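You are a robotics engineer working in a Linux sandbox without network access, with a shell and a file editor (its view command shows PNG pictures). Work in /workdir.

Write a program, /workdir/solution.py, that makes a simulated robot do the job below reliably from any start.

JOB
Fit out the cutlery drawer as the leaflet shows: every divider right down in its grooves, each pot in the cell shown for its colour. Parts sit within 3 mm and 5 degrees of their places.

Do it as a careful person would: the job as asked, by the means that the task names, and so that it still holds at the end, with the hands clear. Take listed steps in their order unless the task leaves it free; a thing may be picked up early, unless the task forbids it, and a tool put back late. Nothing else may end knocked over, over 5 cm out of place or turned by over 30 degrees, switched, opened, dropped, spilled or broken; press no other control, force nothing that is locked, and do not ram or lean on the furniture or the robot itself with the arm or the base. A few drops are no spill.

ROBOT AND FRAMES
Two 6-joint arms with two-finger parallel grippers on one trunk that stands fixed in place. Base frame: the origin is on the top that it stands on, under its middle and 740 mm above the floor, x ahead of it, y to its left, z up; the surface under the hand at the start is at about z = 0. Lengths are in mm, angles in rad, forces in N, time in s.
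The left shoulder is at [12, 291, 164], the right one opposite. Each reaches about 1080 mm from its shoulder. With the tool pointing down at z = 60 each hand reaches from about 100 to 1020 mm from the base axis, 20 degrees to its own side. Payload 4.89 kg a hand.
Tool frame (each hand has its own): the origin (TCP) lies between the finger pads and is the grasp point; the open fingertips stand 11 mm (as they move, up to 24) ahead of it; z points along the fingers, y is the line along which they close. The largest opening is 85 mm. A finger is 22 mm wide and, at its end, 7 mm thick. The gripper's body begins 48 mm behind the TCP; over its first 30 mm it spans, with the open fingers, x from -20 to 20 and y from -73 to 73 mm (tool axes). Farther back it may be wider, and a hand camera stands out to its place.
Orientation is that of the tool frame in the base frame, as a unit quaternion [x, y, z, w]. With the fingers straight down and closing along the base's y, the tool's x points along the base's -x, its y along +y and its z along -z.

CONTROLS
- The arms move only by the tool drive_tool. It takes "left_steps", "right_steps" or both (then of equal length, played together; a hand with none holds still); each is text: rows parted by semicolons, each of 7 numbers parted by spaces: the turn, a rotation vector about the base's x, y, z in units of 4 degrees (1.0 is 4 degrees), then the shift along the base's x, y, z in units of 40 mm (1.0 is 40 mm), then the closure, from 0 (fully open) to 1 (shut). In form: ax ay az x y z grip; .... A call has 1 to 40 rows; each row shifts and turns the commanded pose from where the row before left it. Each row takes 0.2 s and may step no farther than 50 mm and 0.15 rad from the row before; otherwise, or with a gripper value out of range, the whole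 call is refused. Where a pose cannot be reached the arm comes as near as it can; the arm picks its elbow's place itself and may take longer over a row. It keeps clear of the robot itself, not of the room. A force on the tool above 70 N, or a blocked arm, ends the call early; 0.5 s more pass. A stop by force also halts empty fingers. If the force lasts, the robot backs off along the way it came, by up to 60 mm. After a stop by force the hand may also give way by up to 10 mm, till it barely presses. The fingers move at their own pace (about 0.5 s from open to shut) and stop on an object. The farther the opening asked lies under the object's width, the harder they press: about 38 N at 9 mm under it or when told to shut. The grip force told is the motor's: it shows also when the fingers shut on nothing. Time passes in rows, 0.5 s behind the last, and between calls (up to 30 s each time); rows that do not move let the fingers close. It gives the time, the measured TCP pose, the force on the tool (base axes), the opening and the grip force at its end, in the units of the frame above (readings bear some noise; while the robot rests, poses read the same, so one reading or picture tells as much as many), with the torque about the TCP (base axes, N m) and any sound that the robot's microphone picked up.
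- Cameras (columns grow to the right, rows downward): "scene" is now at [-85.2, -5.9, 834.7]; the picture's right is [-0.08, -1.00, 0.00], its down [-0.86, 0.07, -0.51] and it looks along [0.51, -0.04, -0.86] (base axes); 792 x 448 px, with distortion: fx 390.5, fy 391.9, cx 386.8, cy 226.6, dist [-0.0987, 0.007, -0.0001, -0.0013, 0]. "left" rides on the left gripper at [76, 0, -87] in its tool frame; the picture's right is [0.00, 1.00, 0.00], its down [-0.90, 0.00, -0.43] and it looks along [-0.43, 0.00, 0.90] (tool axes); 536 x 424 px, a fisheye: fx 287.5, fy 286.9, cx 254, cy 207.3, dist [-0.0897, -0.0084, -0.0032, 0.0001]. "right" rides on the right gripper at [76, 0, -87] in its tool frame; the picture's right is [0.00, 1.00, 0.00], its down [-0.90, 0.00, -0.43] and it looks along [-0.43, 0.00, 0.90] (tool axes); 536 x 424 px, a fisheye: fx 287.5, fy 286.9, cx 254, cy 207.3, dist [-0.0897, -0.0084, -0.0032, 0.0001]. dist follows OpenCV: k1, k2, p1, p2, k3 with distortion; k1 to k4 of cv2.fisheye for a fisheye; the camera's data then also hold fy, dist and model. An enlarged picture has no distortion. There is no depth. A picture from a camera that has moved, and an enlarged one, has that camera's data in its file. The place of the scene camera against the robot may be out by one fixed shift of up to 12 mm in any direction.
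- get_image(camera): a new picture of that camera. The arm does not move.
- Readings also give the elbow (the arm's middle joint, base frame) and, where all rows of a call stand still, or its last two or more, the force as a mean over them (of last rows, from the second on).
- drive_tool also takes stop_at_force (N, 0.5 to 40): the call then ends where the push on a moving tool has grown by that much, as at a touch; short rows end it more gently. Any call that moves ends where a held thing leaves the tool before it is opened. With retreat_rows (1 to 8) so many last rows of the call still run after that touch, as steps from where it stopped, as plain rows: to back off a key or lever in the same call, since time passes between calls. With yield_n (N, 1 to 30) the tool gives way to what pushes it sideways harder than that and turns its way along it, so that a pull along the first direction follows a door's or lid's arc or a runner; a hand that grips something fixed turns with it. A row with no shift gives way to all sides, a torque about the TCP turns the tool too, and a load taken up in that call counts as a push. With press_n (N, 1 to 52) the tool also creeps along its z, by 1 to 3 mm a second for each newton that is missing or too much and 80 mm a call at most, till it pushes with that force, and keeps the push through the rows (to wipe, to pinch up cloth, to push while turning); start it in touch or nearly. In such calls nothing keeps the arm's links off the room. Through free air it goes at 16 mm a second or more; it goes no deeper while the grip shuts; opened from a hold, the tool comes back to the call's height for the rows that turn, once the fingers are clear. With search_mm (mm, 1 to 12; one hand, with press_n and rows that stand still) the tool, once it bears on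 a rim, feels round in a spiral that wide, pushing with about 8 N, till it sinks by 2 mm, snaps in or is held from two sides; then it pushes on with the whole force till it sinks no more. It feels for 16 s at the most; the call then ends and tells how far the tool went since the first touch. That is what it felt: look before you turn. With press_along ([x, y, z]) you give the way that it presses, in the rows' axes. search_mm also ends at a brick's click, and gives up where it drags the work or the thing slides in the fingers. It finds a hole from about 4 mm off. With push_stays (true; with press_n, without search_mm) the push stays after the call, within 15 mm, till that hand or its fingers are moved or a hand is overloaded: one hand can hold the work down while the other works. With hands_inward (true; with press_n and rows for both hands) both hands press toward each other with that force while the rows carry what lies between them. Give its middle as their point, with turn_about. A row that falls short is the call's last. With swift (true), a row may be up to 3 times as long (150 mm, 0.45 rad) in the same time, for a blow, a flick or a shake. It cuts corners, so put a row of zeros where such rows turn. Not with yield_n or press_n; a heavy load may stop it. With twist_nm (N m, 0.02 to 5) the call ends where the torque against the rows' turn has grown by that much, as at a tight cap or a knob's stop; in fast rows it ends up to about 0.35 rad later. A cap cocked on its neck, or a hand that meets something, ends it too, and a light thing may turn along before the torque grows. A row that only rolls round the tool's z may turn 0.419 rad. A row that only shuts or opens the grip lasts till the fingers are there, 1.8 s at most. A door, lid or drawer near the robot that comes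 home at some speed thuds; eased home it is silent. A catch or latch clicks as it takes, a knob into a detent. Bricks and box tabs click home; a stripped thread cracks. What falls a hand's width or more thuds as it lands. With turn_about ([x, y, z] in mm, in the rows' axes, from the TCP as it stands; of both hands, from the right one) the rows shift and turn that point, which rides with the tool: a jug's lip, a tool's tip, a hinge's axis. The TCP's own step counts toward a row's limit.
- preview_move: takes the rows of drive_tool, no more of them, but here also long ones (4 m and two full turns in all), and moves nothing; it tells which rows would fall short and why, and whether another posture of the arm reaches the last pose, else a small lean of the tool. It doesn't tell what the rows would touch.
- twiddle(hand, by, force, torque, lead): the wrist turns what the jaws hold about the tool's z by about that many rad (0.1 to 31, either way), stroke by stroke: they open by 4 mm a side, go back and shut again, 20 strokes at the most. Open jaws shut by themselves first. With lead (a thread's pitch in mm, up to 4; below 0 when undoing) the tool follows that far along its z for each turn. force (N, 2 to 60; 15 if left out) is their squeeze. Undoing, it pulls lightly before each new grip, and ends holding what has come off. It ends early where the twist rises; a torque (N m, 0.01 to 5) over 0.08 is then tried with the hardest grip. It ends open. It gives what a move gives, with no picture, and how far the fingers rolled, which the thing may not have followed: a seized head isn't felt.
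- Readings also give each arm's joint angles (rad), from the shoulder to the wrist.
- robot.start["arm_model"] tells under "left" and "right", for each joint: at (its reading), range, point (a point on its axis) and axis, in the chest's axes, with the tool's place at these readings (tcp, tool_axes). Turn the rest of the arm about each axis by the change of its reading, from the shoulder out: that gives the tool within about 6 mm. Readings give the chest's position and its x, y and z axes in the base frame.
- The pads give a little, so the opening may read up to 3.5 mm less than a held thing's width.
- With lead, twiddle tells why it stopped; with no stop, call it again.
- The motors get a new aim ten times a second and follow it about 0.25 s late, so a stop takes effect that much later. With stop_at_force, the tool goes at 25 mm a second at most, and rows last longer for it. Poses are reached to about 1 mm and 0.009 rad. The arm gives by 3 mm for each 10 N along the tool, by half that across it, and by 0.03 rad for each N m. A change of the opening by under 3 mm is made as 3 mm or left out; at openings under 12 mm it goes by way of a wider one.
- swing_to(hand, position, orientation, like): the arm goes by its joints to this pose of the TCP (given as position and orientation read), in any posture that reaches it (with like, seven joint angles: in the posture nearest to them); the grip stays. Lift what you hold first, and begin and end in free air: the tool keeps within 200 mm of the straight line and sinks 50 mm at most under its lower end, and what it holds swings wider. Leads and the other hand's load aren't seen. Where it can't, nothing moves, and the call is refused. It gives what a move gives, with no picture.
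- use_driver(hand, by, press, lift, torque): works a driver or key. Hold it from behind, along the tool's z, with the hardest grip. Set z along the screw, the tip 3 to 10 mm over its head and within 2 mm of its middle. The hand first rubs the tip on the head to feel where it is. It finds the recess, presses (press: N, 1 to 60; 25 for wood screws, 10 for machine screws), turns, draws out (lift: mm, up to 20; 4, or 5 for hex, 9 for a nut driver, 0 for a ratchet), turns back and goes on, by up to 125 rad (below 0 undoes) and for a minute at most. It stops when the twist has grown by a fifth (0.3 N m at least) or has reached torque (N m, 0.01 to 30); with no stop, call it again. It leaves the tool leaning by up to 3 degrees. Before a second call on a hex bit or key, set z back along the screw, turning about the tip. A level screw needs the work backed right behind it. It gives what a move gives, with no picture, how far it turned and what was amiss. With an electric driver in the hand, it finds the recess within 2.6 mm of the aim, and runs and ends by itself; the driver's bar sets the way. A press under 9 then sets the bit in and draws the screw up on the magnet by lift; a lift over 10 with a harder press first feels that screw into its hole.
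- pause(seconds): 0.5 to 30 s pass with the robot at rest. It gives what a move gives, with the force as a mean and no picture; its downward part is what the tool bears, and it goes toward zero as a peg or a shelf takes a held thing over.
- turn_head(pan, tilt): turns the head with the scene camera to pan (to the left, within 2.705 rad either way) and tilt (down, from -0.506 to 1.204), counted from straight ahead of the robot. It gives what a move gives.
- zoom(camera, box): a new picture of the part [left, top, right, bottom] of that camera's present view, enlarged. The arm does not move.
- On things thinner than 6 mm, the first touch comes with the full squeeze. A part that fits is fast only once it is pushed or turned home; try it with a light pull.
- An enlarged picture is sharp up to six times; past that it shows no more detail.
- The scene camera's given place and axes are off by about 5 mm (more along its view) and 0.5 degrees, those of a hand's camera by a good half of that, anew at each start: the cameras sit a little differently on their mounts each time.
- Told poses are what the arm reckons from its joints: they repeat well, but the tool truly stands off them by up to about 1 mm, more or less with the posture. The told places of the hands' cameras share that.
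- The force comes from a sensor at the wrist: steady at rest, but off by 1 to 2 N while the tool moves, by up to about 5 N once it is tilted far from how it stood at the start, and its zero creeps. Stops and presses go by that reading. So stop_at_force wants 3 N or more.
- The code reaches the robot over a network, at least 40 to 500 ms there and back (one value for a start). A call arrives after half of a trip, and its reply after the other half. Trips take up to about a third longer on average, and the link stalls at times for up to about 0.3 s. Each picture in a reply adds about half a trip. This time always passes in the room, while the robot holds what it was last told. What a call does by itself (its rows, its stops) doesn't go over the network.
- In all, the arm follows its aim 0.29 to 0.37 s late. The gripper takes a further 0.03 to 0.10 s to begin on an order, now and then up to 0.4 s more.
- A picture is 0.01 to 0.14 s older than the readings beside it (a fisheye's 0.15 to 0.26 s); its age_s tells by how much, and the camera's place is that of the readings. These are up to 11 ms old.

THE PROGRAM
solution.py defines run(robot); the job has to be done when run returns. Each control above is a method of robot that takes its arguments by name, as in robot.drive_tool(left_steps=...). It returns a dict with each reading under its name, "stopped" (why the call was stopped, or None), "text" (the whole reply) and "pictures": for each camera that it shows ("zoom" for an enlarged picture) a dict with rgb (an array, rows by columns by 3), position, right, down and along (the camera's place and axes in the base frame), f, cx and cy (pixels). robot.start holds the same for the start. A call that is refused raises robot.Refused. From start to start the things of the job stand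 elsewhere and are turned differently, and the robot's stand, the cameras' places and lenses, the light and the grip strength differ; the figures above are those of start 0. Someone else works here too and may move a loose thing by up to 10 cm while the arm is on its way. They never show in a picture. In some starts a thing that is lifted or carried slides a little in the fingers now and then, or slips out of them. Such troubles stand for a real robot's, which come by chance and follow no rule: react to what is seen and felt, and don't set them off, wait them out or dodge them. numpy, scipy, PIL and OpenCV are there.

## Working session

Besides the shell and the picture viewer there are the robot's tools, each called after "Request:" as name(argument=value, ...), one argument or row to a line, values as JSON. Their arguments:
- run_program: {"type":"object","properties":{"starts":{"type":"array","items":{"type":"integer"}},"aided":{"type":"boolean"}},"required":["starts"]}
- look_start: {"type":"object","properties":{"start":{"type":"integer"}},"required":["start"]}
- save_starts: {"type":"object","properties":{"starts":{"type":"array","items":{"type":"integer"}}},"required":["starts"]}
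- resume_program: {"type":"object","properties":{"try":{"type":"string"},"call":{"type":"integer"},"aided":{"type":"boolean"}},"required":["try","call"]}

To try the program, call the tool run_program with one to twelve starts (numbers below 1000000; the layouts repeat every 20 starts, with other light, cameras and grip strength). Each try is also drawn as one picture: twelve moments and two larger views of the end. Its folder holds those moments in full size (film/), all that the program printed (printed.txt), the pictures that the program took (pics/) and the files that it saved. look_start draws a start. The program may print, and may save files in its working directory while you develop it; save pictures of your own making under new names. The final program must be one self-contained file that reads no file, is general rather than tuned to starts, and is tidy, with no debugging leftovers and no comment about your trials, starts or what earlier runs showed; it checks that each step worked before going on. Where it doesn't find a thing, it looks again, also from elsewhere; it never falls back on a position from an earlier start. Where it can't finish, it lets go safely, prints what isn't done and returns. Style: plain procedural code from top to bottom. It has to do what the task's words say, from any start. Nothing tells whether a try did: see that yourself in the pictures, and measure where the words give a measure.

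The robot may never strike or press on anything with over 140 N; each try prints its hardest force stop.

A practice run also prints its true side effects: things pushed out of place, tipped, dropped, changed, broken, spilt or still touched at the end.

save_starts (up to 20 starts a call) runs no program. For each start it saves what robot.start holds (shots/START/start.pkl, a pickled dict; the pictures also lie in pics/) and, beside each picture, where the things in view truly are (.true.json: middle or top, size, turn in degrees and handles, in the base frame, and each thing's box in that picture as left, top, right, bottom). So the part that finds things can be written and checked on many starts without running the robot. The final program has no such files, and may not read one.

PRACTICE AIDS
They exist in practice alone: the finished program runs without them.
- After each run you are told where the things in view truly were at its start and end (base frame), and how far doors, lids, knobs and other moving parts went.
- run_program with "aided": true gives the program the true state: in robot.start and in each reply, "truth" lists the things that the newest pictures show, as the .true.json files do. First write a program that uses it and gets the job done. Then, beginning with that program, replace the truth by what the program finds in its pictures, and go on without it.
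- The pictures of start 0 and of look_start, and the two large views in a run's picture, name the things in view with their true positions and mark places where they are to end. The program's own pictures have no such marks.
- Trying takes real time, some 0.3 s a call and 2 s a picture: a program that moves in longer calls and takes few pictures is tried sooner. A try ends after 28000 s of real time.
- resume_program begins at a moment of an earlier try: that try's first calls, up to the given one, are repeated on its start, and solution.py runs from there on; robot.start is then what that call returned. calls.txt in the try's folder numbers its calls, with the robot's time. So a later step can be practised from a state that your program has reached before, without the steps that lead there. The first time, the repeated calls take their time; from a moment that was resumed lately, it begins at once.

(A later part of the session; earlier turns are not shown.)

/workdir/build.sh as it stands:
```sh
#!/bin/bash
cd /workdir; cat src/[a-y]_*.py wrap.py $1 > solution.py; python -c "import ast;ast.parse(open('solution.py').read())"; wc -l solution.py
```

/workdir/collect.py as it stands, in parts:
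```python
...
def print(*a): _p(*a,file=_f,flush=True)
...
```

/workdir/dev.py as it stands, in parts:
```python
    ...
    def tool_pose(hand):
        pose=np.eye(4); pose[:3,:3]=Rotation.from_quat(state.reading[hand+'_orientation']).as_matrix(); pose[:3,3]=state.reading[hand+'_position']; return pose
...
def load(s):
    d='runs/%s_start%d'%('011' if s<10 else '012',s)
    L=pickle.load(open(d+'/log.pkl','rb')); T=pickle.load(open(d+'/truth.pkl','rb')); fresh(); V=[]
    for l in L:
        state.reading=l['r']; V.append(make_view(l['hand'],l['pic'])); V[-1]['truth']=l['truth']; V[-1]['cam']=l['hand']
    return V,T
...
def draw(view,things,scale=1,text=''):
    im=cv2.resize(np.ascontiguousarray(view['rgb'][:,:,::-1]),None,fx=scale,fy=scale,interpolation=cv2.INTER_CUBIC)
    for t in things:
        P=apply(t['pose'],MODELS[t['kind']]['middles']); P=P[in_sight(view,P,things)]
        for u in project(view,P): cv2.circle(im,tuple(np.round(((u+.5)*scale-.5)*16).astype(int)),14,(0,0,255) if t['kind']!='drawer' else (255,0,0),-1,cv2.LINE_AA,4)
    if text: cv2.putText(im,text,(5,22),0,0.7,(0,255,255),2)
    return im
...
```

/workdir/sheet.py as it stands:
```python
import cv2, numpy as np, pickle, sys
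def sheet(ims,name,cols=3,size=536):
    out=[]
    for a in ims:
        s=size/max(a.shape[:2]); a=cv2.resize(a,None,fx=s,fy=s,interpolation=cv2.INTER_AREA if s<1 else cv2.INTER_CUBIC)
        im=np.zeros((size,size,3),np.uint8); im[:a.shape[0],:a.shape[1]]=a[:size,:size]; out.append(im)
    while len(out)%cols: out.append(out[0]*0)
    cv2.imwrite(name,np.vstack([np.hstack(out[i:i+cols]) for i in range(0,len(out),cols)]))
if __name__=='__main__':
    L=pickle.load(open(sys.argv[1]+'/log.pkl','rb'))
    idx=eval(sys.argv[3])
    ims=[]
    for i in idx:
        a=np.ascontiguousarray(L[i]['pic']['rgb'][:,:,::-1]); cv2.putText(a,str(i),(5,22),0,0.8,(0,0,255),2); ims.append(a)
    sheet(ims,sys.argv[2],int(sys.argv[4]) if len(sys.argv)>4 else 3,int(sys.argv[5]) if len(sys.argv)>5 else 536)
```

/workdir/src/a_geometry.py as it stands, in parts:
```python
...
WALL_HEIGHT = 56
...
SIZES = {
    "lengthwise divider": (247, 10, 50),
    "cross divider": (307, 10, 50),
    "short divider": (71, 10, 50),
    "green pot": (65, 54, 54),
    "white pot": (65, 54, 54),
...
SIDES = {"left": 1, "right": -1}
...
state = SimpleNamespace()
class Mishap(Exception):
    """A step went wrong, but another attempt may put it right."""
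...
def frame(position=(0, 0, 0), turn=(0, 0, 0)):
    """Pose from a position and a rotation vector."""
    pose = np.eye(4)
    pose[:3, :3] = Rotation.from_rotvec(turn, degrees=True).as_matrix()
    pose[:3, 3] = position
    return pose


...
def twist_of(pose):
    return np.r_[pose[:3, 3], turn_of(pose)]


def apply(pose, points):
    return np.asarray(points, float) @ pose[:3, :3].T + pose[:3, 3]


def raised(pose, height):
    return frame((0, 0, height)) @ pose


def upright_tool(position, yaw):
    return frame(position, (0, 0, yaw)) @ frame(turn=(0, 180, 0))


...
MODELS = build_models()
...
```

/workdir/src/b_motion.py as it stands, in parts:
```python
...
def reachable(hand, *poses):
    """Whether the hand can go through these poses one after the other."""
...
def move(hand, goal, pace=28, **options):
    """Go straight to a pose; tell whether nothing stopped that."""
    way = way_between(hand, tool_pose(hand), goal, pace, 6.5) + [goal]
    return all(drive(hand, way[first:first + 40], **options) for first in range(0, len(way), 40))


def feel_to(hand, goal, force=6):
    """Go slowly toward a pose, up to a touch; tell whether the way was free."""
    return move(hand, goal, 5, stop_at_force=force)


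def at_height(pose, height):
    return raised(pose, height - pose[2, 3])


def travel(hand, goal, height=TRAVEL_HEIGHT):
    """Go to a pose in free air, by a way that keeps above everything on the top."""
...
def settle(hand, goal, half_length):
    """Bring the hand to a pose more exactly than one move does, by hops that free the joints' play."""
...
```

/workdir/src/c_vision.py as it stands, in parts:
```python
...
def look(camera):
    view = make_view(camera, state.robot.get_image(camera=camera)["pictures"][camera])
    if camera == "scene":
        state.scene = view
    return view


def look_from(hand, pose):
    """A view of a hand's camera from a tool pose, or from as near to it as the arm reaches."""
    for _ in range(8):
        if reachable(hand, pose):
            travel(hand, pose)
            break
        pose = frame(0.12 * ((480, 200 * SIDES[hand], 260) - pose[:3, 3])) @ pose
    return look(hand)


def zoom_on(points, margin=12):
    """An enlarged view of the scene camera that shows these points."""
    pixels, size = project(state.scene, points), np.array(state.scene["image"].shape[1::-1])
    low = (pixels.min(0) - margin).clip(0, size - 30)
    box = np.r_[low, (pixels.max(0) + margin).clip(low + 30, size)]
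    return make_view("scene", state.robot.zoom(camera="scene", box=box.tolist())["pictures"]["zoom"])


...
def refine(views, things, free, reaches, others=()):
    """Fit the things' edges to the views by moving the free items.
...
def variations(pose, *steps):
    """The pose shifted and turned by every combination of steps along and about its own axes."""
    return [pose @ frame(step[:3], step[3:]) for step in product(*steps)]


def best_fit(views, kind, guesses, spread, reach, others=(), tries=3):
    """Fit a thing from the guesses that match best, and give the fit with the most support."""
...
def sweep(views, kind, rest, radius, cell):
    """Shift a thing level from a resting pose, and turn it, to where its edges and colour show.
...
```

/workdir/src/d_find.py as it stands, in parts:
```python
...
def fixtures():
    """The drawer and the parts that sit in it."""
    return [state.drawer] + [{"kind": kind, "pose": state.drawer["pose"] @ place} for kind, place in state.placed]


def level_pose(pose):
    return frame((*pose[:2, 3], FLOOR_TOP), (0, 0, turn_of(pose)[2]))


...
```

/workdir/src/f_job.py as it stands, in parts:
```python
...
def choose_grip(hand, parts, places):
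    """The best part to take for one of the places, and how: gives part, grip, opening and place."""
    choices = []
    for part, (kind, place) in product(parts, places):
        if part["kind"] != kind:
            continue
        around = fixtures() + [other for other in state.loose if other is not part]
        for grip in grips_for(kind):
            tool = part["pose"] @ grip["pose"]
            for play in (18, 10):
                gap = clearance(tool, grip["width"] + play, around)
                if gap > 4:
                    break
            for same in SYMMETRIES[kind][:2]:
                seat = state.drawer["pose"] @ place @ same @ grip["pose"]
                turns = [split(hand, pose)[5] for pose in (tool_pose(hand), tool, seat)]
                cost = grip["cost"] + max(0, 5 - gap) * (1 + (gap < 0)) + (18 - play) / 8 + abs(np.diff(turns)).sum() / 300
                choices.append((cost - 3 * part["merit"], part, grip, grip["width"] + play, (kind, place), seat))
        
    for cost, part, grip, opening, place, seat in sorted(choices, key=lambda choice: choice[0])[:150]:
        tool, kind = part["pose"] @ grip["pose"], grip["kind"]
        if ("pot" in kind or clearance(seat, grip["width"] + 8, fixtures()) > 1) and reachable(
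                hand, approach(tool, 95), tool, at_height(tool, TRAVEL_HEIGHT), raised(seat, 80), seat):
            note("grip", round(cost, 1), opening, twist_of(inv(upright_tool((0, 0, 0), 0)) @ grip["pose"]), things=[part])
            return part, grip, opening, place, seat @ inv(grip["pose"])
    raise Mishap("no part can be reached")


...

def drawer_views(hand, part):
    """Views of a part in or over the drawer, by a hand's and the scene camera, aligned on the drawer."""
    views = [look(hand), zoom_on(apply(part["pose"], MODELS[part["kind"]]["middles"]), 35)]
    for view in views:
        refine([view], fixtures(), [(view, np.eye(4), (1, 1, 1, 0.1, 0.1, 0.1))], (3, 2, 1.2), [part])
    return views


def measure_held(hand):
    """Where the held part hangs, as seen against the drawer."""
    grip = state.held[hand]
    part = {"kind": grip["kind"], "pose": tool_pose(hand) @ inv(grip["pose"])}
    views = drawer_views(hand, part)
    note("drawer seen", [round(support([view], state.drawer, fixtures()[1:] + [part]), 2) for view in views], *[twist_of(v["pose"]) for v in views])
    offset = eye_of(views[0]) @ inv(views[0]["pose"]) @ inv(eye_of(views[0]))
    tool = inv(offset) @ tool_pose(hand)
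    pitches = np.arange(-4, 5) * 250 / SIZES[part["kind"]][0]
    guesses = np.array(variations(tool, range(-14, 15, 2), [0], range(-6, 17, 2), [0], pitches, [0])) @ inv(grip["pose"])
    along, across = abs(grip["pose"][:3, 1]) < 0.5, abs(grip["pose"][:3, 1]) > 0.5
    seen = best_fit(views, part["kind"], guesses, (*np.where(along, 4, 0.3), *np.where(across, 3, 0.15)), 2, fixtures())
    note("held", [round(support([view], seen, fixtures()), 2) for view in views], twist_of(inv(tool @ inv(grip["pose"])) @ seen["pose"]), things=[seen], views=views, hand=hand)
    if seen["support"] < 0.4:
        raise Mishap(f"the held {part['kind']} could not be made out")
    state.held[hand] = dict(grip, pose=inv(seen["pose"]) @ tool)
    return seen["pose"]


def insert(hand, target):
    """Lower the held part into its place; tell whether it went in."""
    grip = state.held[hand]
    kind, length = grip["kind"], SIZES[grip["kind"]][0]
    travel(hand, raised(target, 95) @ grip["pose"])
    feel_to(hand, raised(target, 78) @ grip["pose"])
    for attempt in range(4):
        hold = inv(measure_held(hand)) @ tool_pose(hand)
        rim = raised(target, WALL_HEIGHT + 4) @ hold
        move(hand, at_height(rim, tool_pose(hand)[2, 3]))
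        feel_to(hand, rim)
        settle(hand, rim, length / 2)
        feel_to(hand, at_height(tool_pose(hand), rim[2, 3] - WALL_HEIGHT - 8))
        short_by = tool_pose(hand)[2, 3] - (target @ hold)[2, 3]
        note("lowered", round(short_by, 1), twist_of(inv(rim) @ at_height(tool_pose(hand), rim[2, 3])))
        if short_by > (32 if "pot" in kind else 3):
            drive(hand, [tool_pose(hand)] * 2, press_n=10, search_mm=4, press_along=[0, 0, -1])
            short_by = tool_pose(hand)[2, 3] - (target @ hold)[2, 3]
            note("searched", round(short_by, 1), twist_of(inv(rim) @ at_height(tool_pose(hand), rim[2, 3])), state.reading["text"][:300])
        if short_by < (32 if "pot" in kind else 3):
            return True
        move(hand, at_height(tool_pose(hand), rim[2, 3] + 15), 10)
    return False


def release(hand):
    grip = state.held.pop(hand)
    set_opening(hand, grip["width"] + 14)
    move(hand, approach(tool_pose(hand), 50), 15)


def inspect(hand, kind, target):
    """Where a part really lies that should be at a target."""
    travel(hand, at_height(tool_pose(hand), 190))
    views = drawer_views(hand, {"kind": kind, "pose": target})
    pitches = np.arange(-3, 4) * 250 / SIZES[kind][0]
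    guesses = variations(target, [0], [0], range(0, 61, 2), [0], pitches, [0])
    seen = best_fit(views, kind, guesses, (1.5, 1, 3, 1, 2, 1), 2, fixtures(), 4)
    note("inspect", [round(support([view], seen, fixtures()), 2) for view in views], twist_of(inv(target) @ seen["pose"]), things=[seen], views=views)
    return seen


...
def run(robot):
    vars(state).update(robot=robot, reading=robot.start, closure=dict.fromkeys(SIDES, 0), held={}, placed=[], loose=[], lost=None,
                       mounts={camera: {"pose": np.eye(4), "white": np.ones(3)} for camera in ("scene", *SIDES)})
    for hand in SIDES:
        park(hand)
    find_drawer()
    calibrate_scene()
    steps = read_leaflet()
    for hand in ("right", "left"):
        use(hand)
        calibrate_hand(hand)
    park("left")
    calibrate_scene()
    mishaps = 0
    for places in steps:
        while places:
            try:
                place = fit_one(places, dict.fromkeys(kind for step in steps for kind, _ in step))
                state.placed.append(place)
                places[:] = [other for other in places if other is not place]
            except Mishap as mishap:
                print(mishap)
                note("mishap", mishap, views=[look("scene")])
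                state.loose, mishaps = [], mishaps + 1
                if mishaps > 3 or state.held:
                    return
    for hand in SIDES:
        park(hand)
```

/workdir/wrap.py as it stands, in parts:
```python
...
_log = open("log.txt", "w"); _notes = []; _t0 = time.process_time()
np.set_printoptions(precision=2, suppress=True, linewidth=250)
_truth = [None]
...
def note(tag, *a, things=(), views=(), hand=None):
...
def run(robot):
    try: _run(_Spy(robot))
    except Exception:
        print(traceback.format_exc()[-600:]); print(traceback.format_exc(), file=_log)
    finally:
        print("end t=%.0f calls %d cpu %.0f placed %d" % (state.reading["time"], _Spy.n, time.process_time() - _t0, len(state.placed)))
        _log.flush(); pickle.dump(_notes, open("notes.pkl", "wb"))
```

```bash
cd /workdir && cat >> dev.py <<'EOF'
def notes(run):
    N=pickle.load(open(glob.glob('/workdir/runs/'+run+'*')[0]+'/notes.pkl','rb')) if not run[-1].isdigit() or '_' not in run else pickle.load(open('/workdir/runs/'+run+'/notes.pkl','rb'))
    return N
def open_note(n):
    state.drawer=n['drawer']; state.placed=n['placed']; state.loose=n['loose']
    for v in n['views']:
        v['rgb']=cv2.imdecode(v['jpg'],1); v['image']=cv2.GaussianBlur(v['rgb'].astype(np.float32),(0,0),0.7)
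    return n['views']
EOF
cat > show.py <<'EOF'
from dev import *
N=notes(sys.argv[1]); ims=[]
for i in eval(sys.argv[2]):
    n=N[i]
    for v in open_note(n): ims.append(draw(v,(fixtures() if len(sys.argv)<6 else [])+n['things'],2 if 'dist' in v and 'model' in v else 1.5,'%d %s'%(i,n['tag'])))
cols=int(sys.argv[3]) if len(sys.argv)>3 else 2; w=int(sys.argv[4]) if len(sys.argv)>4 else 800
out=[]
for a in ims:
    a=cv2.resize(a,(w,int(a.shape[0]*w/a.shape[1])),interpolation=cv2.INTER_AREA); im=np.zeros((int(w*0.8),w,3),np.uint8); im[:a.shape[0]]=a[:len(im)]; out.append(im)
while len(out)%cols: out.append(out[0]*0)
cv2.imwrite('v/a.png',np.vstack([np.hstack(out[i:i+cols]) for i in range(0,len(out),cols)]))
EOF
python show.py 015_start0 "[7]" 2 1000
```

```text
(no output)
```

View /workdir/v/a.png

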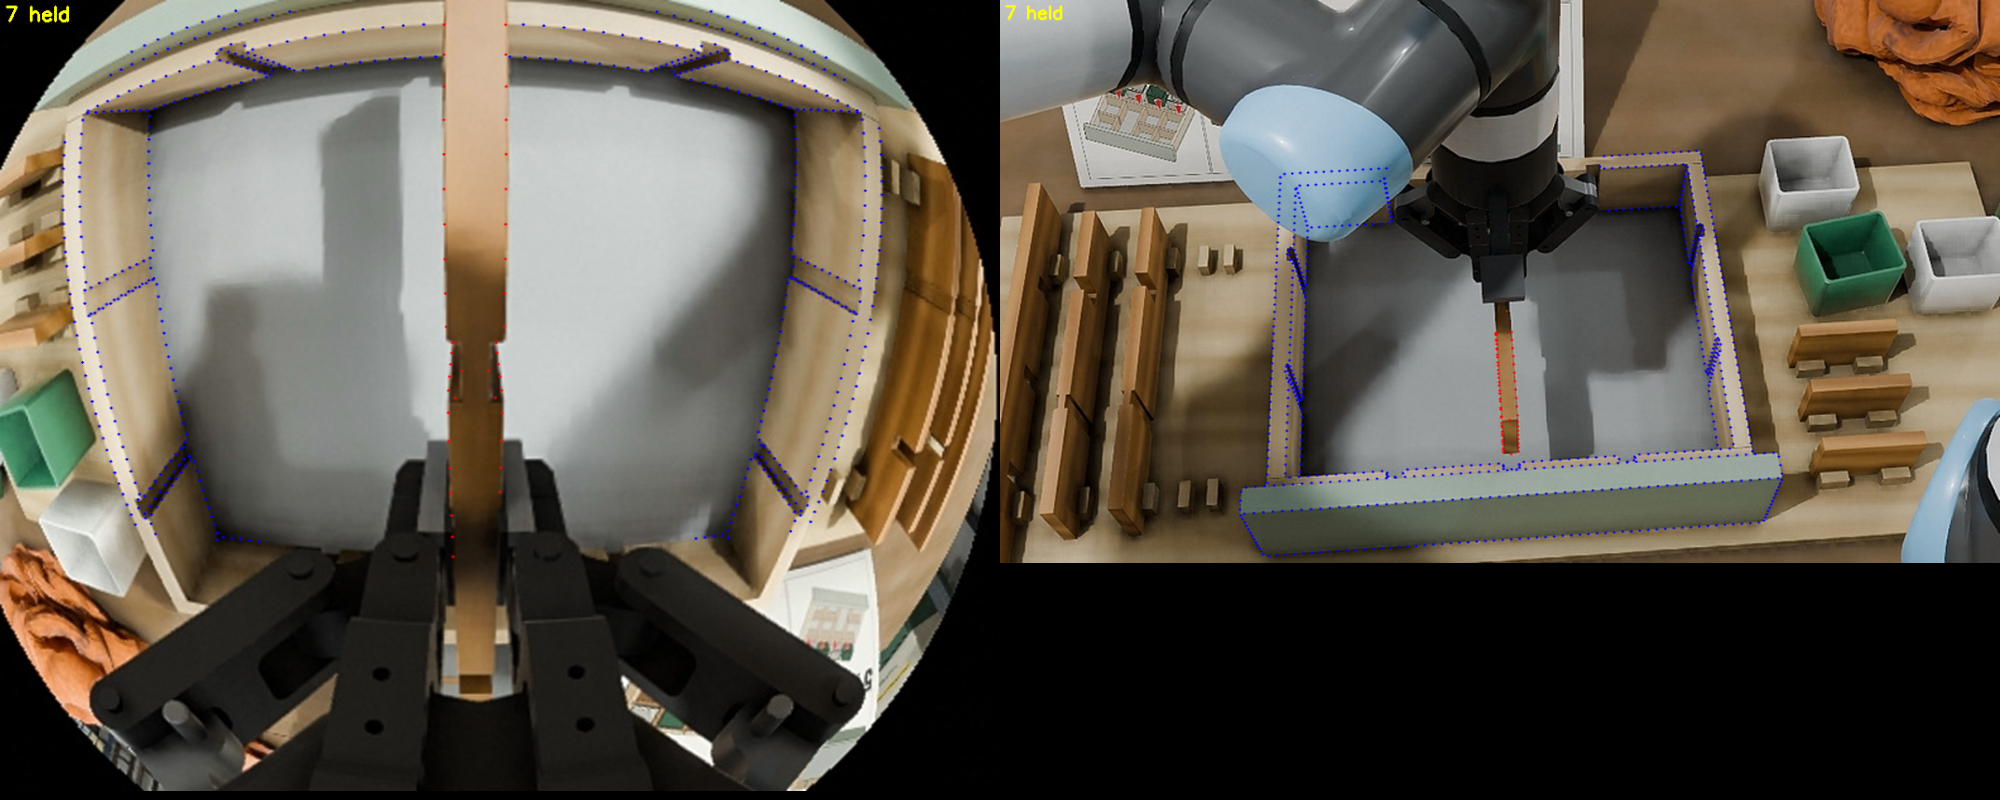

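```bash
cd /workdir && python - <<'EOF'
s=open('src/f_job.py').read()
a=s.index('def drawer_views'); b=s.index('def measure_held')
s=s[:a]+'''def track_drawer(views, others):
    """Follow the drawer, which stands loose and may have been moved."""
    pose, others, shifts = state.drawer["pose"], fixtures()[1:] + others, range(-8, 9, 4)
    spread = (3, 3, 0.05, 0.01, 0.01, 1)
    seen = best_fit(views, "drawer", variations(pose, shifts, shifts, [0], [0], [0], (-1.5, 0, 1.5)), spread, 2.5, others, 1)
    if seen["support"] < 0.55:
        pose = sweep([*views, look("scene")], "drawer", pose @ frame(turn=(0, 0, -90)), 130, 4)[0][1]
        seen = best_fit(views, "drawer", variations(pose, shifts, shifts, [0], [0], [0], (-1.5, 0, 1.5)), spread, 2.5)
        note("drawer moved", things=[seen], views=views)
    if seen["support"] < 0.4:
        raise Mishap("the drawer could not be made out")
    state.drawer["pose"] = level_pose(seen["pose"])


def drawer_views(hand, part):
    """Views of a part in or over the drawer, each aligned on the drawer.

    The hand's own camera and the scene camera both look along a lengthwise divider, so the
    other hand's camera looks at that from the side.
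    """
    views = [look(hand), zoom_on(apply(part["pose"], MODELS[part["kind"]]["middles"]), 35)]
    if part["kind"] == "lengthwise divider":
        other, = set(SIDES) - {hand}
        station = frame((30, 290 * SIDES[other], 215), (-38 * SIDES[other], 0, 0)) @ upright_tool((0, 0, 0), 0)
        views.append(look_from(other, state.drawer["pose"] @ station))
    track_drawer(views, [part])
    for view in views:
        refine([view], fixtures(), [(view, np.eye(4), (1, 1, 1, 0.1, 0.1, 0.1))], (2, 1.2), [part])
    return views


'''+s[b:]
a=s.index('def insert'); b=s.index('def release')
s=s[:a]+'''def insert(hand, place):
    """Lower the held part into its place in the drawer; tell whether it went in."""
    grip = state.held[hand]
    kind, length = grip["kind"], SIZES[grip["kind"]][0]
    travel(hand, raised(state.drawer["pose"] @ place, 95) @ grip["pose"])
    feel_to(hand, raised(tool_pose(hand), -17))
    for aside in (0, 0, 0.6, -0.6, 1.2, -1.2):
        hold = inv(measure_held(hand)) @ tool_pose(hand)
        seat = state.drawer["pose"] @ place @ frame((0, aside, 0)) @ hold
        rim = raised(seat, WALL_HEIGHT + 4)
        move(hand, at_height(rim, tool_pose(hand)[2, 3]))
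        feel_to(hand, rim)
        settle(hand, rim, length / 2)
        note("settled", twist_of(inv(rim) @ tool_pose(hand)))
        feel_to(hand, at_height(tool_pose(hand), seat[2, 3] - 4), 5)
        short_by = tool_pose(hand)[2, 3] - seat[2, 3]
        note("lowered", round(short_by, 1), twist_of(inv(rim) @ at_height(tool_pose(hand), rim[2, 3])), state.reading[hand + "_contact_force"], state.reading[hand + "_wrist_torque"])
        if short_by < (32 if "pot" in kind else 3):
            return True
        move(hand, at_height(tool_pose(hand), rim[2, 3] + 15), 10)
    return False


'''+s[b:]
s=s.replace('''def inspect(hand, kind, target):
    """Where a part really lies that should be at a target."""
    travel(hand, at_height(tool_pose(hand), 190))
    views = drawer_views(hand, {"kind": kind, "pose": target})
''','''def inspect(hand, kind, place):
    """Where a part really lies that should be at a place in the drawer."""
    travel(hand, at_height(tool_pose(hand), 190))
    views = drawer_views(hand, {"kind": kind, "pose": state.drawer["pose"] @ place})
    target = state.drawer["pose"] @ place
''').replace('''seat @ inv(grip["pose"])
''','''inv(state.drawer["pose"]) @ seat @ inv(grip["pose"])
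''')
s=s.replace('''            travel(hand, pose)
''','XX')
open('src/f_job.py','w').write(s)
s=open('src/c_vision.py').read()
s=s.replace('''    for _ in range(8):
        if reachable(hand, pose):''','''    for _ in range(8 * (abs(twist_of(inv(pose) @ tool_pose(hand))).max() > 5)):
        if reachable(hand, pose):''')
open('src/c_vision.py','w').write(s)
s=open('wrap.py').read()
s=s.replace('''np.set_printoptions(precision=2,''','''np.set_printoptions(legacy="1.25", precision=2,''')
open('wrap.py','w').write(s)
EOF
./build.sh
```

```text
1045 solution.py
```

Request:
run_program(
  starts=[0,15,7],
  aided=true,
)

```text
start 0: the program ran to its end; ended at 245 s after 155 calls; force stops 0; side effects: cutlery long0 is still touched; picture: runs/016_start0/film.png
truly, at the start (base frame, mm): lengthwise divider middle [370.0, 205.0, 37.0], turned -90.0 degrees; lengthwise divider middle [370.0, 250.0, 37.0], turned -90.0 degrees; lengthwise divider middle [370.0, 295.0, 37.0], turned -90.0 degrees; cross divider middle [370.0, 340.0, 37.0], turned 0.0 degrees; short divider middle [260.0, -265.0, 37.0], turned -90.0 degrees; short divider middle [305.0, -265.0, 37.0], turned -90.0 degrees; short divider middle [350.0, -265.0, 37.0], turned -90.0 degrees; green pot middle [417.0, -282.0, 39.0], turned 99.0 degrees; white pot middle [495.0, -265.0, 39.0], turned -90.0 degrees; green pot middle [468.0, -455.0, 33.0], turned -33.0 degrees; white pot middle [410.0, -365.0, 39.0], turned -90.0 degrees; cutlery drawer leaflet middle [654.0, 116.0, 133.0], turned -91.0 degrees; orange t-shirt middle [672.0, -433.0, 44.0], its own corners (two of the hem, then the upper outer ends) [[680.0, -527.0, 3.0], [654.0, -423.0, 2.0], [801.0, -514.0, 12.0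], [613.0, -502.0, 1.0]], the middle of its top edge [704.0, -323.0, 5.0], 12% lying open; drawer box middle [366.0, -15.0, 52.0], turned -90.0 degrees; drawer parts board middle [370.0, -15.0, 13.0], turned -90.0 degrees
truly, at the end (base frame, mm): lengthwise divider middle [375.0, -94.0, 121.0], turned -90.0 degrees; lengthwise divider middle [375.0, -92.0, 45.0], turned -90.0 degrees; lengthwise divider middle [370.0, 295.0, 37.0], turned -90.0 degrees; cross divider middle [370.0, 340.0, 37.0], turned 0.0 degrees; short divider middle [260.0, -265.0, 37.0], turned -90.0 degrees; short divider middle [305.0, -265.0, 37.0], turned -90.0 degrees; short divider middle [350.0, -265.0, 37.0], turned -90.0 degrees; green pot middle [417.0, -282.0, 39.0], turned 99.0 degrees; white pot middle [495.0, -265.0, 39.0], turned -90.0 degrees; green pot middle [468.0, -455.0, 33.0], turned -33.0 degrees; white pot middle [410.0, -365.0, 39.0], turned -90.0 degrees; drawer box middle [366.0, -15.0, 52.0], turned -90.0 degrees; drawer parts board middle [370.0, -15.0, 13.0], turned -90.0 degrees; cutlery drawer leaflet middle [654.0, 116.0, 133.0], turned -91.0 degrees; orange t-shirt middle [672.0, -433.0, 44.0], its own corners (two of the hem, then the upper outer ends) [[680.0, -527.0, 3.0], [654.0, -423.0, 2.0], [801.0, -514.0, 12.0], [613.0, -502.0, 1.0]], the middle of its top edge [704.0, -323.0, 5.0], 12% lying open
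Traceback (most recent call last):
  File "solution.py", line 1040, in run
    try: _run(_Spy(robot))
         ~~~~^^^^^^^^^^^^^
  File "solution.py", line 980, in run
    place = fit_one(places, dict.fromkeys(kind for step in steps for kind, _ in step))
  File "solution.py", line 957, in fit_one
    raise Unfinished("a part does not go in")
<run_path>.Unfinished: a part does not go in

end t=245 calls 155 cpu 42 placed 1

start 15: the program ran to its end; ended at 278 s after 131 calls; force stops 0; side effects: cutlery long0 is still touched; picture: runs/016_start15/film.png
truly, at the start (base frame, mm): lengthwise divider middle [320.0, 155.0, 37.0], turned -90.0 degrees; lengthwise divider middle [320.0, 200.0, 37.0], turned -90.0 degrees; lengthwise divider middle [320.0, 245.0, 37.0], turned -90.0 degrees; cross divider middle [320.0, 290.0, 37.0], turned 0.0 degrees; short divider middle [210.0, -315.0, 37.0], turned -90.0 degrees; short divider middle [255.0, -315.0, 37.0], turned -90.0 degrees; short divider middle [300.0, -315.0, 37.0], turned -90.0 degrees; green pot middle [360.0, -315.0, 39.0], turned -90.0 degrees; white pot middle [445.0, -315.0, 39.0], turned -90.0 degrees; green pot middle [445.0, -415.0, 39.0], turned -90.0 degrees; white pot middle [360.0, -485.0, 35.0], turned -115.0 degrees; orange t-shirt middle [622.0, -483.0, 44.0], its own corners (two of the hem, then the upper outer ends) [[630.0, -577.0, 3.0], [604.0, -473.0, 2.0], [751.0, -564.0, 12.0], [563.0, -552.0, 1.0]], the middle of its top edge [654.0, -373.0, 5.0], 12% lying open; drawer box middle [316.0, -65.0, 52.0], turned -90.0 degrees; drawer parts board middle [320.0, -65.0, 13.0], turned -90.0 degrees; cutlery drawer leaflet middle [609.0, -131.0, 133.0], turned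 -94.0 degrees
truly, at the end (base frame, mm): lengthwise divider middle [325.0, -144.0, 120.0], turned -90.0 degrees; lengthwise divider middle [325.0, -143.0, 45.0], turned -90.0 degrees; lengthwise divider middle [320.0, 245.0, 37.0], turned -90.0 degrees; cross divider middle [320.0, 290.0, 37.0], turned 0.0 degrees; short divider middle [210.0, -315.0, 37.0], turned -90.0 degrees; short divider middle [255.0, -315.0, 37.0], turned -90.0 degrees; short divider middle [300.0, -315.0, 37.0], turned -90.0 degrees; green pot middle [360.0, -315.0, 39.0], turned -90.0 degrees; white pot middle [445.0, -315.0, 39.0], turned -90.0 degrees; green pot middle [445.0, -415.0, 39.0], turned -90.0 degrees; white pot middle [360.0, -486.0, 35.0], turned -115.0 degrees; drawer box middle [316.0, -65.0, 52.0], turned -90.0 degrees; drawer parts board middle [320.0, -65.0, 13.0], turned -90.0 degrees; cutlery drawer leaflet middle [609.0, -131.0, 133.0], turned -94.0 degrees; orange t-shirt middle [622.0, -483.0, 44.0], its own corners (two of the hem, then the upper outer ends) [[630.0, -577.0, 3.0], [604.0, -473.0, 2.0], [751.0, -564.0, 12.0], [563.0, -552.0, 1.0]], the middle of its top edge [654.0, -373.0, 5.0], 12% lying open
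Traceback (most recent call last):
  File "solution.py", line 1040, in run
    try: _run(_Spy(robot))
         ~~~~^^^^^^^^^^^^^
  File "solution.py", line 980, in run
    place = fit_one(places, dict.fromkeys(kind for step in steps for kind, _ in step))
  File "solution.py", line 957, in fit_one
    raise Unfinished("a part does not go in")
<run_path>.Unfinished: a part does not go in

end t=277 calls 131 cpu 42 placed 1

start 7: the program ran to its end; ended at 227 s after 144 calls; force stops 0; side effects: cutlery long0 is still touched; picture: runs/016_start7/film.png
truly, at the start (base frame, mm): lengthwise divider middle [320.0, 205.0, 37.0], turned -90.0 degrees; lengthwise divider middle [320.0, 250.0, 37.0], turned -90.0 degrees; lengthwise divider middle [320.0, 295.0, 37.0], turned -90.0 degrees; cross divider middle [320.0, 340.0, 37.0], turned 0.0 degrees; short divider middle [210.0, -265.0, 37.0], turned -90.0 degrees; short divider middle [255.0, -265.0, 37.0], turned -90.0 degrees; short divider middle [300.0, -265.0, 37.0], turned -90.0 degrees; green pot middle [360.0, -265.0, 39.0], turned -90.0 degrees; white pot middle [440.0, -339.0, 39.0], turned -1.0 degrees; green pot middle [480.0, -438.0, 35.0], turned 65.0 degrees; white pot middle [379.0, -450.0, 33.0], turned 129.0 degrees; drawer box middle [316.0, -15.0, 52.0], turned -90.0 degrees; drawer parts board middle [320.0, -15.0, 13.0], turned -90.0 degrees; orange t-shirt middle [622.0, -433.0, 44.0], its own corners (two of the hem, then the upper outer ends) [[630.0, -527.0, 3.0], [604.0, -423.0, 2.0], [751.0, -514.0, 12.0], [563.0, -502.0, 1.0]], the middle of its top edge [654.0, -323.0, 5.0], 12% lying open; cutlery drawer leaflet middle [632.0, 102.0, 133.0], turned -88.0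 degrees
truly, at the end (base frame, mm): lengthwise divider middle [324.0, -94.0, 120.0], turned -90.0 degrees; lengthwise divider middle [325.0, -93.0, 45.0], turned -90.0 degrees; lengthwise divider middle [320.0, 295.0, 37.0], turned -90.0 degrees; cross divider middle [320.0, 340.0, 37.0], turned 0.0 degrees; short divider middle [210.0, -265.0, 37.0], turned -90.0 degrees; short divider middle [255.0, -265.0, 37.0], turned -90.0 degrees; short divider middle [300.0, -265.0, 37.0], turned -90.0 degrees; green pot middle [360.0, -265.0, 39.0], turned -90.0 degrees; white pot middle [440.0, -339.0, 39.0], turned -1.0 degrees; green pot middle [480.0, -438.0, 35.0], turned 65.0 degrees; white pot middle [379.0, -450.0, 33.0], turned 129.0 degrees; drawer box middle [316.0, -15.0, 52.0], turned -90.0 degrees; drawer parts board middle [320.0, -15.0, 13.0], turned -90.0 degrees; orange t-shirt middle [622.0, -433.0, 44.0], its own corners (two of the hem, then the upper outer ends) [[630.0, -527.0, 3.0], [604.0, -423.0, 2.0], [751.0, -514.0, 12.0], [563.0, -502.0, 1.0]], the middle of its top edge [654.0, -323.0, 5.0], 12% lying open; cutlery drawer leaflet middle [632.0, 102.0, 133.0], turned -88.0 degrees
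Traceback (most recent call last):
  File "solution.py", line 1040, in run
    try: _run(_Spy(robot))
         ~~~~^^^^^^^^^^^^^
  File "solution.py", line 980, in run
    place = fit_one(places, dict.fromkeys(kind for step in steps for kind, _ in step))
  File "solution.py", line 957, in fit_one
    raise Unfinished("a part does not go in")
<run_path>.Unfinished: a part does not go in

end t=227 calls 144 cpu 42 placed 1
```

```bash
cd /workdir && grep -A1 -h "held\|settled\|lowered\|inspect" runs/016_start*/log.txt | grep -v "^--\|grip\|drawer seen" | cut -c1-170 | awk 'NR<=9 || (NR>=31 && NR<=39) || (NR>=60 && NR<=70)'; python - <<'EOF'
s=open('src/f_job.py').read()
s=s.replace('''    for part, (kind, place) in product(parts, places):
''','''    for part, (index, (kind, place)) in product(parts, enumerate(places)):
''').replace("grip[\"width\"] + play, (kind, place), seat)","grip[\"width\"] + play, index, seat)")
s=s.replace('''                state.placed.append(place)
                places[:] = [other for other in places if other is not place]
''','''                state.placed.append(places.pop(place))
''')
open('src/f_job.py','w').write(s)
s=open('wrap.py').read()
s=s.replace("print(traceback.format_exc()[-600:])","print(traceback.format_exc()[-250:])")
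open('wrap.py','w').write(s)
EOF
./build.sh; python show.py 016_start0 "[7]" 3 660
```

```text
[7] held t=128 call 61 cpu 31: [0.78, 0.8, 0.66] [ 0.34  0.33  0.01 -0.01  0.01 -0.05]
      length [375.5 -92.9 123. ] yaw 0.2 tilt 0.3 support 0.75 err [0.5 0.1 1. ] true yaw -90.0 tilt 0
[8] settled t=135 call 65 cpu 31: [ 0.32  0.24 -0.29  0.27  0.27 -0.01]
[9] lowered t=138 call 66 cpu 31: 0.7 [ 0.02  0.13  0.    0.27  0.27 -0.01] [0.0, 0.2, 2.2] [0.02, 0.24, 0.01]
[10] inspect t=144 call 73 cpu 33: [0.89, 0.84, 0.72] [-0.23 -0.19 -0.49 -0.08  0.05  0.  ]
      length [375.  -92.7  44.5] yaw 0.0 tilt 0.1 support 0.84 err [ 0.   0.3 -0.5] true yaw -90.0 tilt 0
[14] held t=166 call 89 cpu 35: [0.78, 0.81, 0.65] [-0.32  0.24  0.56 -0.09 -0.25  0.02]
      length [375.2 -92.7 124. ] yaw 0.2 tilt 0.2 support 0.75 err [0.2 0.3 0. ] true yaw -90.0 tilt 0
[15] settled t=179 call 97 cpu 35: [-0.32  0.31  0.27 -0.33 -0.1  -0.21]
Traceback (most recent call last):
[7] held t=153 call 59 cpu 32: [0.82, 0.81, 0.74] [ 0.39 -0.7   1.19  0.07  0.   -0.12]
      length [ 326.3 -142.8  123.8] yaw -0.5 tilt 0.2 support 0.81 err [0.3 0.2 0.8] true yaw -90.0 tilt 0
[8] settled t=162 call 63 cpu 32: [-0.1   0.15 -0.05 -0.07  0.4  -0.03]
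[9] lowered t=166 call 64 cpu 32: 0.5 [-0.1   0.35  0.   -0.07  0.28 -0.03] [-0.4, -0.4, 0.7] [0.07, -0.13, 0.01]
[10] inspect t=173 call 71 cpu 33: [0.86, 0.85, 0.78] [-0.12 -0.17 -0.25  0.24  0.11 -0.02]
      length [ 325.5 -143.    44.8] yaw -0.2 tilt 0.3 support 0.86 err [ 0.5  0.  -0.2] true yaw -90.0 tilt 0
[14] held t=204 call 87 cpu 35: [0.84, 0.76, 0.76] [-0.17 -0.36  1.35  0.05  0.26 -0.13]
      length [ 325.5 -143.   124.7] yaw -0.0 tilt 0.5 support 0.80 err [ 0.5 -0.   0.7] true yaw -90.0 tilt 0
[35] settled t=274 call 129 cpu 42: [-0.12  0.17  0.11  0.01 -0.    0.05]
[36] lowered t=276 call 130 cpu 42: 55.5 [ 0.28 -0.03 -0.    0.12  0.11 -0.06] [0.4, 0.3, -0.3] [0.21, -0.04, 0.03]
Traceback (most recent call last):
[7] held t=125 call 59 cpu 32: [0.75, 0.73, 0.73] [-0.06 -0.02 -0.21 -0.05 -0.24  0.05]
      length [325.5 -92.7 122.9] yaw 0.1 tilt 0.5 support 0.76 err [ 0.5  0.3 -0.1] true yaw -90.0 tilt 1
[8] settled t=131 call 63 cpu 32: [-0.04  0.01 -0.7   0.21 -0.11  0.02]
[9] lowered t=134 call 64 cpu 32: -0.1 [ 0.36  0.2   0.    0.21 -0.    0.02] [-0.8, -1.6, 0.5] [0.19, -0.19, 0.0]
[10] inspect t=140 call 71 cpu 33: [0.85, 0.81, 0.78] [-0.17 -0.09 -0.09  0.04 -0.08 -0.16]
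      length [325.3 -92.9  44.9] yaw -0.2 tilt 0.1 support 0.84 err [ 0.3  0.1 -0.1] true yaw -90.0 tilt 0
[14] held t=162 call 87 cpu 35: [0.75, 0.73, 0.69] [-0.17  0.15 -0.3  -0.08 -0.28  0.08]
      length [325.3 -92.6 123.1] yaw -0.0 tilt 0.7 support 0.74 err [0.3 0.4 0.1] true yaw -90.0 tilt 1
1044 solution.py
```

View /workdir/v/a.png

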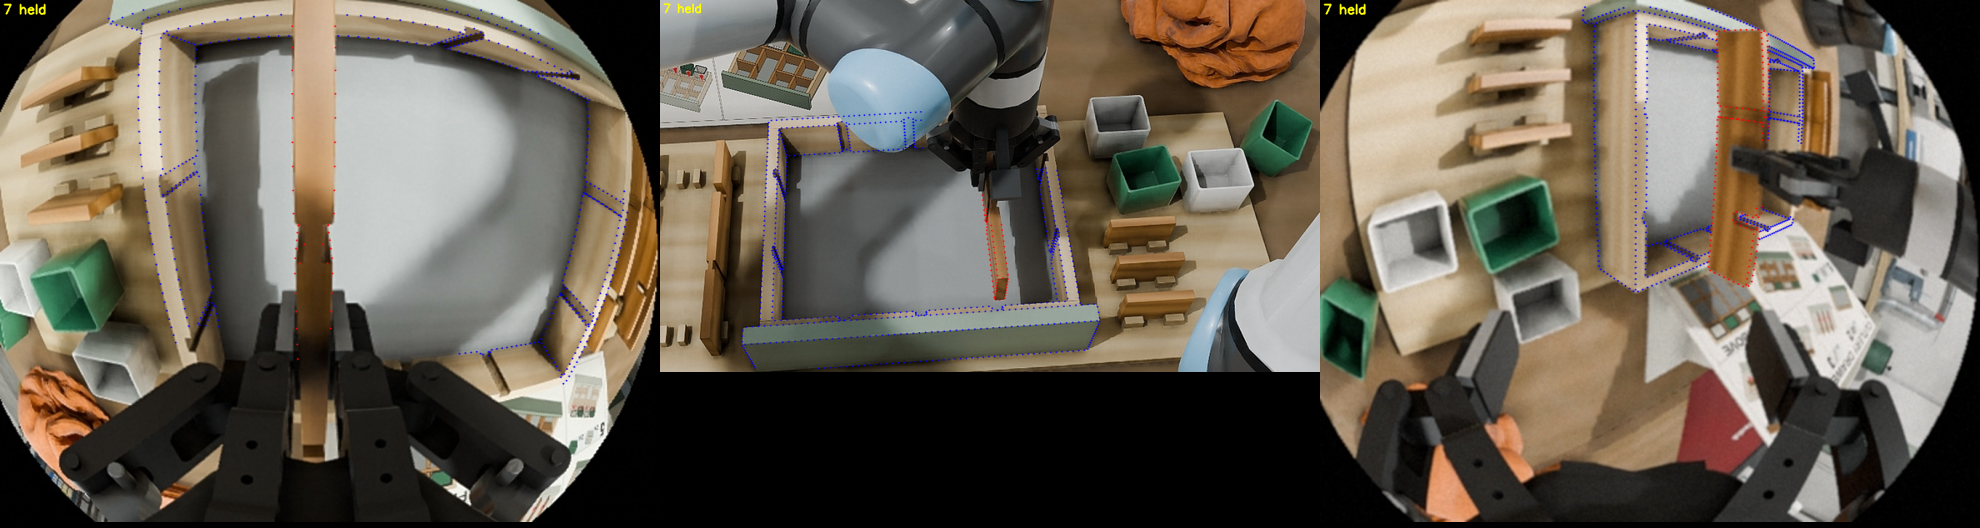

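Request:
run_program(
  starts=[0,15,7],
  aided=true,
)

```text
start 0: the program ran to its end; ended at 584 s after 363 calls; force stops 0; side effects: none; picture: runs/017_start0/film.png
truly, at the start (base frame, mm): lengthwise divider middle [370.0, 205.0, 37.0], turned -90.0 degrees; lengthwise divider middle [370.0, 250.0, 37.0], turned -90.0 degrees; lengthwise divider middle [370.0, 295.0, 37.0], turned -90.0 degrees; cross divider middle [370.0, 340.0, 37.0], turned 0.0 degrees; short divider middle [260.0, -265.0, 37.0], turned -90.0 degrees; short divider middle [305.0, -265.0, 37.0], turned -90.0 degrees; short divider middle [350.0, -265.0, 37.0], turned -90.0 degrees; green pot middle [417.0, -282.0, 39.0], turned 99.0 degrees; white pot middle [495.0, -265.0, 39.0], turned -90.0 degrees; green pot middle [468.0, -455.0, 33.0], turned -33.0 degrees; white pot middle [410.0, -365.0, 39.0], turned -90.0 degrees; cutlery drawer leaflet middle [654.0, 116.0, 133.0], turned -91.0 degrees; orange t-shirt middle [672.0, -433.0, 44.0], its own corners (two of the hem, then the upper outer ends) [[680.0, -527.0, 3.0], [654.0, -423.0, 2.0], [801.0, -514.0, 12.0], [613.0, -502.0, 1.0]], the middle of its top edge [704.0, -323.0, 5.0], 12% lying open; drawer box middle [366.0, -15.0, 52.0], turned -90.0 degrees; drawer parts board middle [370.0, -15.0, 13.0], turned -90.0 degrees
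truly, at the end (base frame, mm): lengthwise divider middle [375.0, 62.0, 45.0], turned -90.0 degrees; lengthwise divider middle [376.0, -93.0, 45.0], turned -90.0 degrees; lengthwise divider middle [375.0, -15.0, 45.0], turned -90.0 degrees; cross divider middle [433.0, -15.0, 45.0], turned 90.0 degrees; short divider middle [336.0, -131.0, 45.0], turned -90.0 degrees; short divider middle [335.0, 101.0, 45.0], turned -90.0 degrees; short divider middle [335.0, -53.0, 45.0], turned -90.0 degrees; green pot middle [466.0, 100.0, 47.0], turned 90.0 degrees; white pot middle [467.0, -131.0, 47.0], turned -90.0 degrees; green pot middle [466.0, -53.0, 47.0], turned -90.0 degrees; white pot middle [466.0, 24.0, 47.0], turned -90.0 degrees; orange t-shirt middle [672.0, -433.0, 44.0], its own corners (two of the hem, then the upper outer ends) [[680.0, -527.0, 3.0], [654.0, -423.0, 2.0], [801.0, -514.0, 12.0], [613.0, -502.0, 1.0]], the middle of its top edge [704.0, -323.0, 5.0], 12% lying open
end t=584 calls 363 cpu 69 placed 11

start 15: the program ran to its end; ended at 765 s after 388 calls; force stops 0; side effects: none; picture: runs/017_start15/film.png
truly, at the start (base frame, mm): lengthwise divider middle [320.0, 155.0, 37.0], turned -90.0 degrees; lengthwise divider middle [320.0, 200.0, 37.0], turned -90.0 degrees; lengthwise divider middle [320.0, 245.0, 37.0], turned -90.0 degrees; cross divider middle [320.0, 290.0, 37.0], turned 0.0 degrees; short divider middle [210.0, -315.0, 37.0], turned -90.0 degrees; short divider middle [255.0, -315.0, 37.0], turned -90.0 degrees; short divider middle [300.0, -315.0, 37.0], turned -90.0 degrees; green pot middle [360.0, -315.0, 39.0], turned -90.0 degrees; white pot middle [445.0, -315.0, 39.0], turned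 -90.0 degrees; green pot middle [445.0, -415.0, 39.0], turned -90.0 degrees; white pot middle [360.0, -485.0, 35.0], turned -115.0 degrees; orange t-shirt middle [622.0, -483.0, 44.0], its own corners (two of the hem, then the upper outer ends) [[630.0, -577.0, 3.0], [604.0, -473.0, 2.0], [751.0, -564.0, 12.0], [563.0, -552.0, 1.0]], the middle of its top edge [654.0, -373.0, 5.0], 12% lying open; drawer box middle [316.0, -65.0, 52.0], turned -90.0 degrees; drawer parts board middle [320.0, -65.0, 13.0], turned -90.0 degrees; cutlery drawer leaflet middle [609.0, -131.0, 133.0], turned -94.0 degrees
truly, at the end (base frame, mm): lengthwise divider middle [325.0, -65.0, 45.0], turned -90.0 degrees; lengthwise divider middle [325.0, 12.0, 45.0], turned -90.0 degrees; lengthwise divider middle [325.0, -143.0, 45.0], turned -90.0 degrees; cross divider middle [383.0, -65.0, 45.0], turned 90.0 degrees; short divider middle [285.0, -181.0, 45.0], turned -90.0 degrees; short divider middle [285.0, -104.0, 45.0], turned -90.0 degrees; short divider middle [285.0, 51.0, 45.0], turned -90.0 degrees; green pot middle [416.0, -104.0, 47.0], turned -90.0 degrees; white pot middle [416.0, -26.0, 47.0], turned -90.0 degrees; green pot middle [416.0, 51.0, 47.0], turned -92.0 degrees; white pot middle [415.0, -180.0, 47.0], turned -90.0 degrees; orange t-shirt middle [622.0, -483.0, 44.0], its own corners (two of the hem, then the upper outer ends) [[630.0, -577.0, 3.0], [604.0, -473.0, 2.0], [751.0, -564.0, 12.0], [563.0, -552.0, 1.0]], the middle of its top edge [654.0, -373.0, 5.0], 12% lying open
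end t=764 calls 388 cpu 72 placed 11

start 7: the program ran to its end; ended at 567 s after 364 calls; force stops 0; side effects: none; picture: runs/017_start7/film.png
truly, at the start (base frame, mm): lengthwise divider middle [320.0, 205.0, 37.0], turned -90.0 degrees; lengthwise divider middle [320.0, 250.0, 37.0], turned -90.0 degrees; lengthwise divider middle [320.0, 295.0, 37.0], turned -90.0 degrees; cross divider middle [320.0, 340.0, 37.0], turned 0.0 degrees; short divider middle [210.0, -265.0, 37.0], turned -90.0 degrees; short divider middle [255.0, -265.0, 37.0], turned -90.0 degrees; short divider middle [300.0, -265.0, 37.0], turned -90.0 degrees; green pot middle [360.0, -265.0, 39.0], turned -90.0 degrees; white pot middle [440.0, -339.0, 39.0], turned -1.0 degrees; green pot middle [480.0, -438.0, 35.0], turned 65.0 degrees; white pot middle [379.0, -450.0, 33.0], turned 129.0 degrees; drawer box middle [316.0, -15.0, 52.0], turned -90.0 degrees; drawer parts board middle [320.0, -15.0, 13.0], turned -90.0 degrees; orange t-shirt middle [622.0, -433.0, 44.0], its own corners (two of the hem, then the upper outer ends) [[630.0, -527.0, 3.0], [604.0, -423.0, 2.0], [751.0, -514.0, 12.0], [563.0, -502.0, 1.0]], the middle of its top edge [654.0, -323.0, 5.0], 12% lying open; cutlery drawer leaflet middle [632.0, 102.0, 133.0], turned -88.0 degrees
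truly, at the end (base frame, mm): lengthwise divider middle [325.0, -93.0, 45.0], turned -90.0 degrees; lengthwise divider middle [325.0, -15.0, 45.0], turned -90.0 degrees; lengthwise divider middle [325.0, 62.0, 45.0], turned -90.0 degrees; cross divider middle [383.0, -15.0, 45.0], turned 90.0 degrees; short divider middle [285.0, -131.0, 45.0], turned -90.0 degrees; short divider middle [285.0, 101.0, 45.0], turned -90.0 degrees; short divider middle [285.0, -53.0, 45.0], turned -90.0 degrees; green pot middle [417.0, 101.0, 47.0], turned -90.0 degrees; white pot middle [416.0, -131.0, 47.0], turned -90.0 degrees; green pot middle [417.0, -54.0, 47.0], turned 91.0 degrees; white pot middle [416.0, 24.0, 47.0], turned 89.0 degrees; orange t-shirt middle [622.0, -433.0, 44.0], its own corners (two of the hem, then the upper outer ends) [[630.0, -527.0, 3.0], [604.0, -423.0, 2.0], [751.0, -514.0, 12.0], [563.0, -502.0, 1.0]], the middle of its top edge [654.0, -323.0, 5.0], 12% lying open
end t=567 calls 364 cpu 68 placed 11
```

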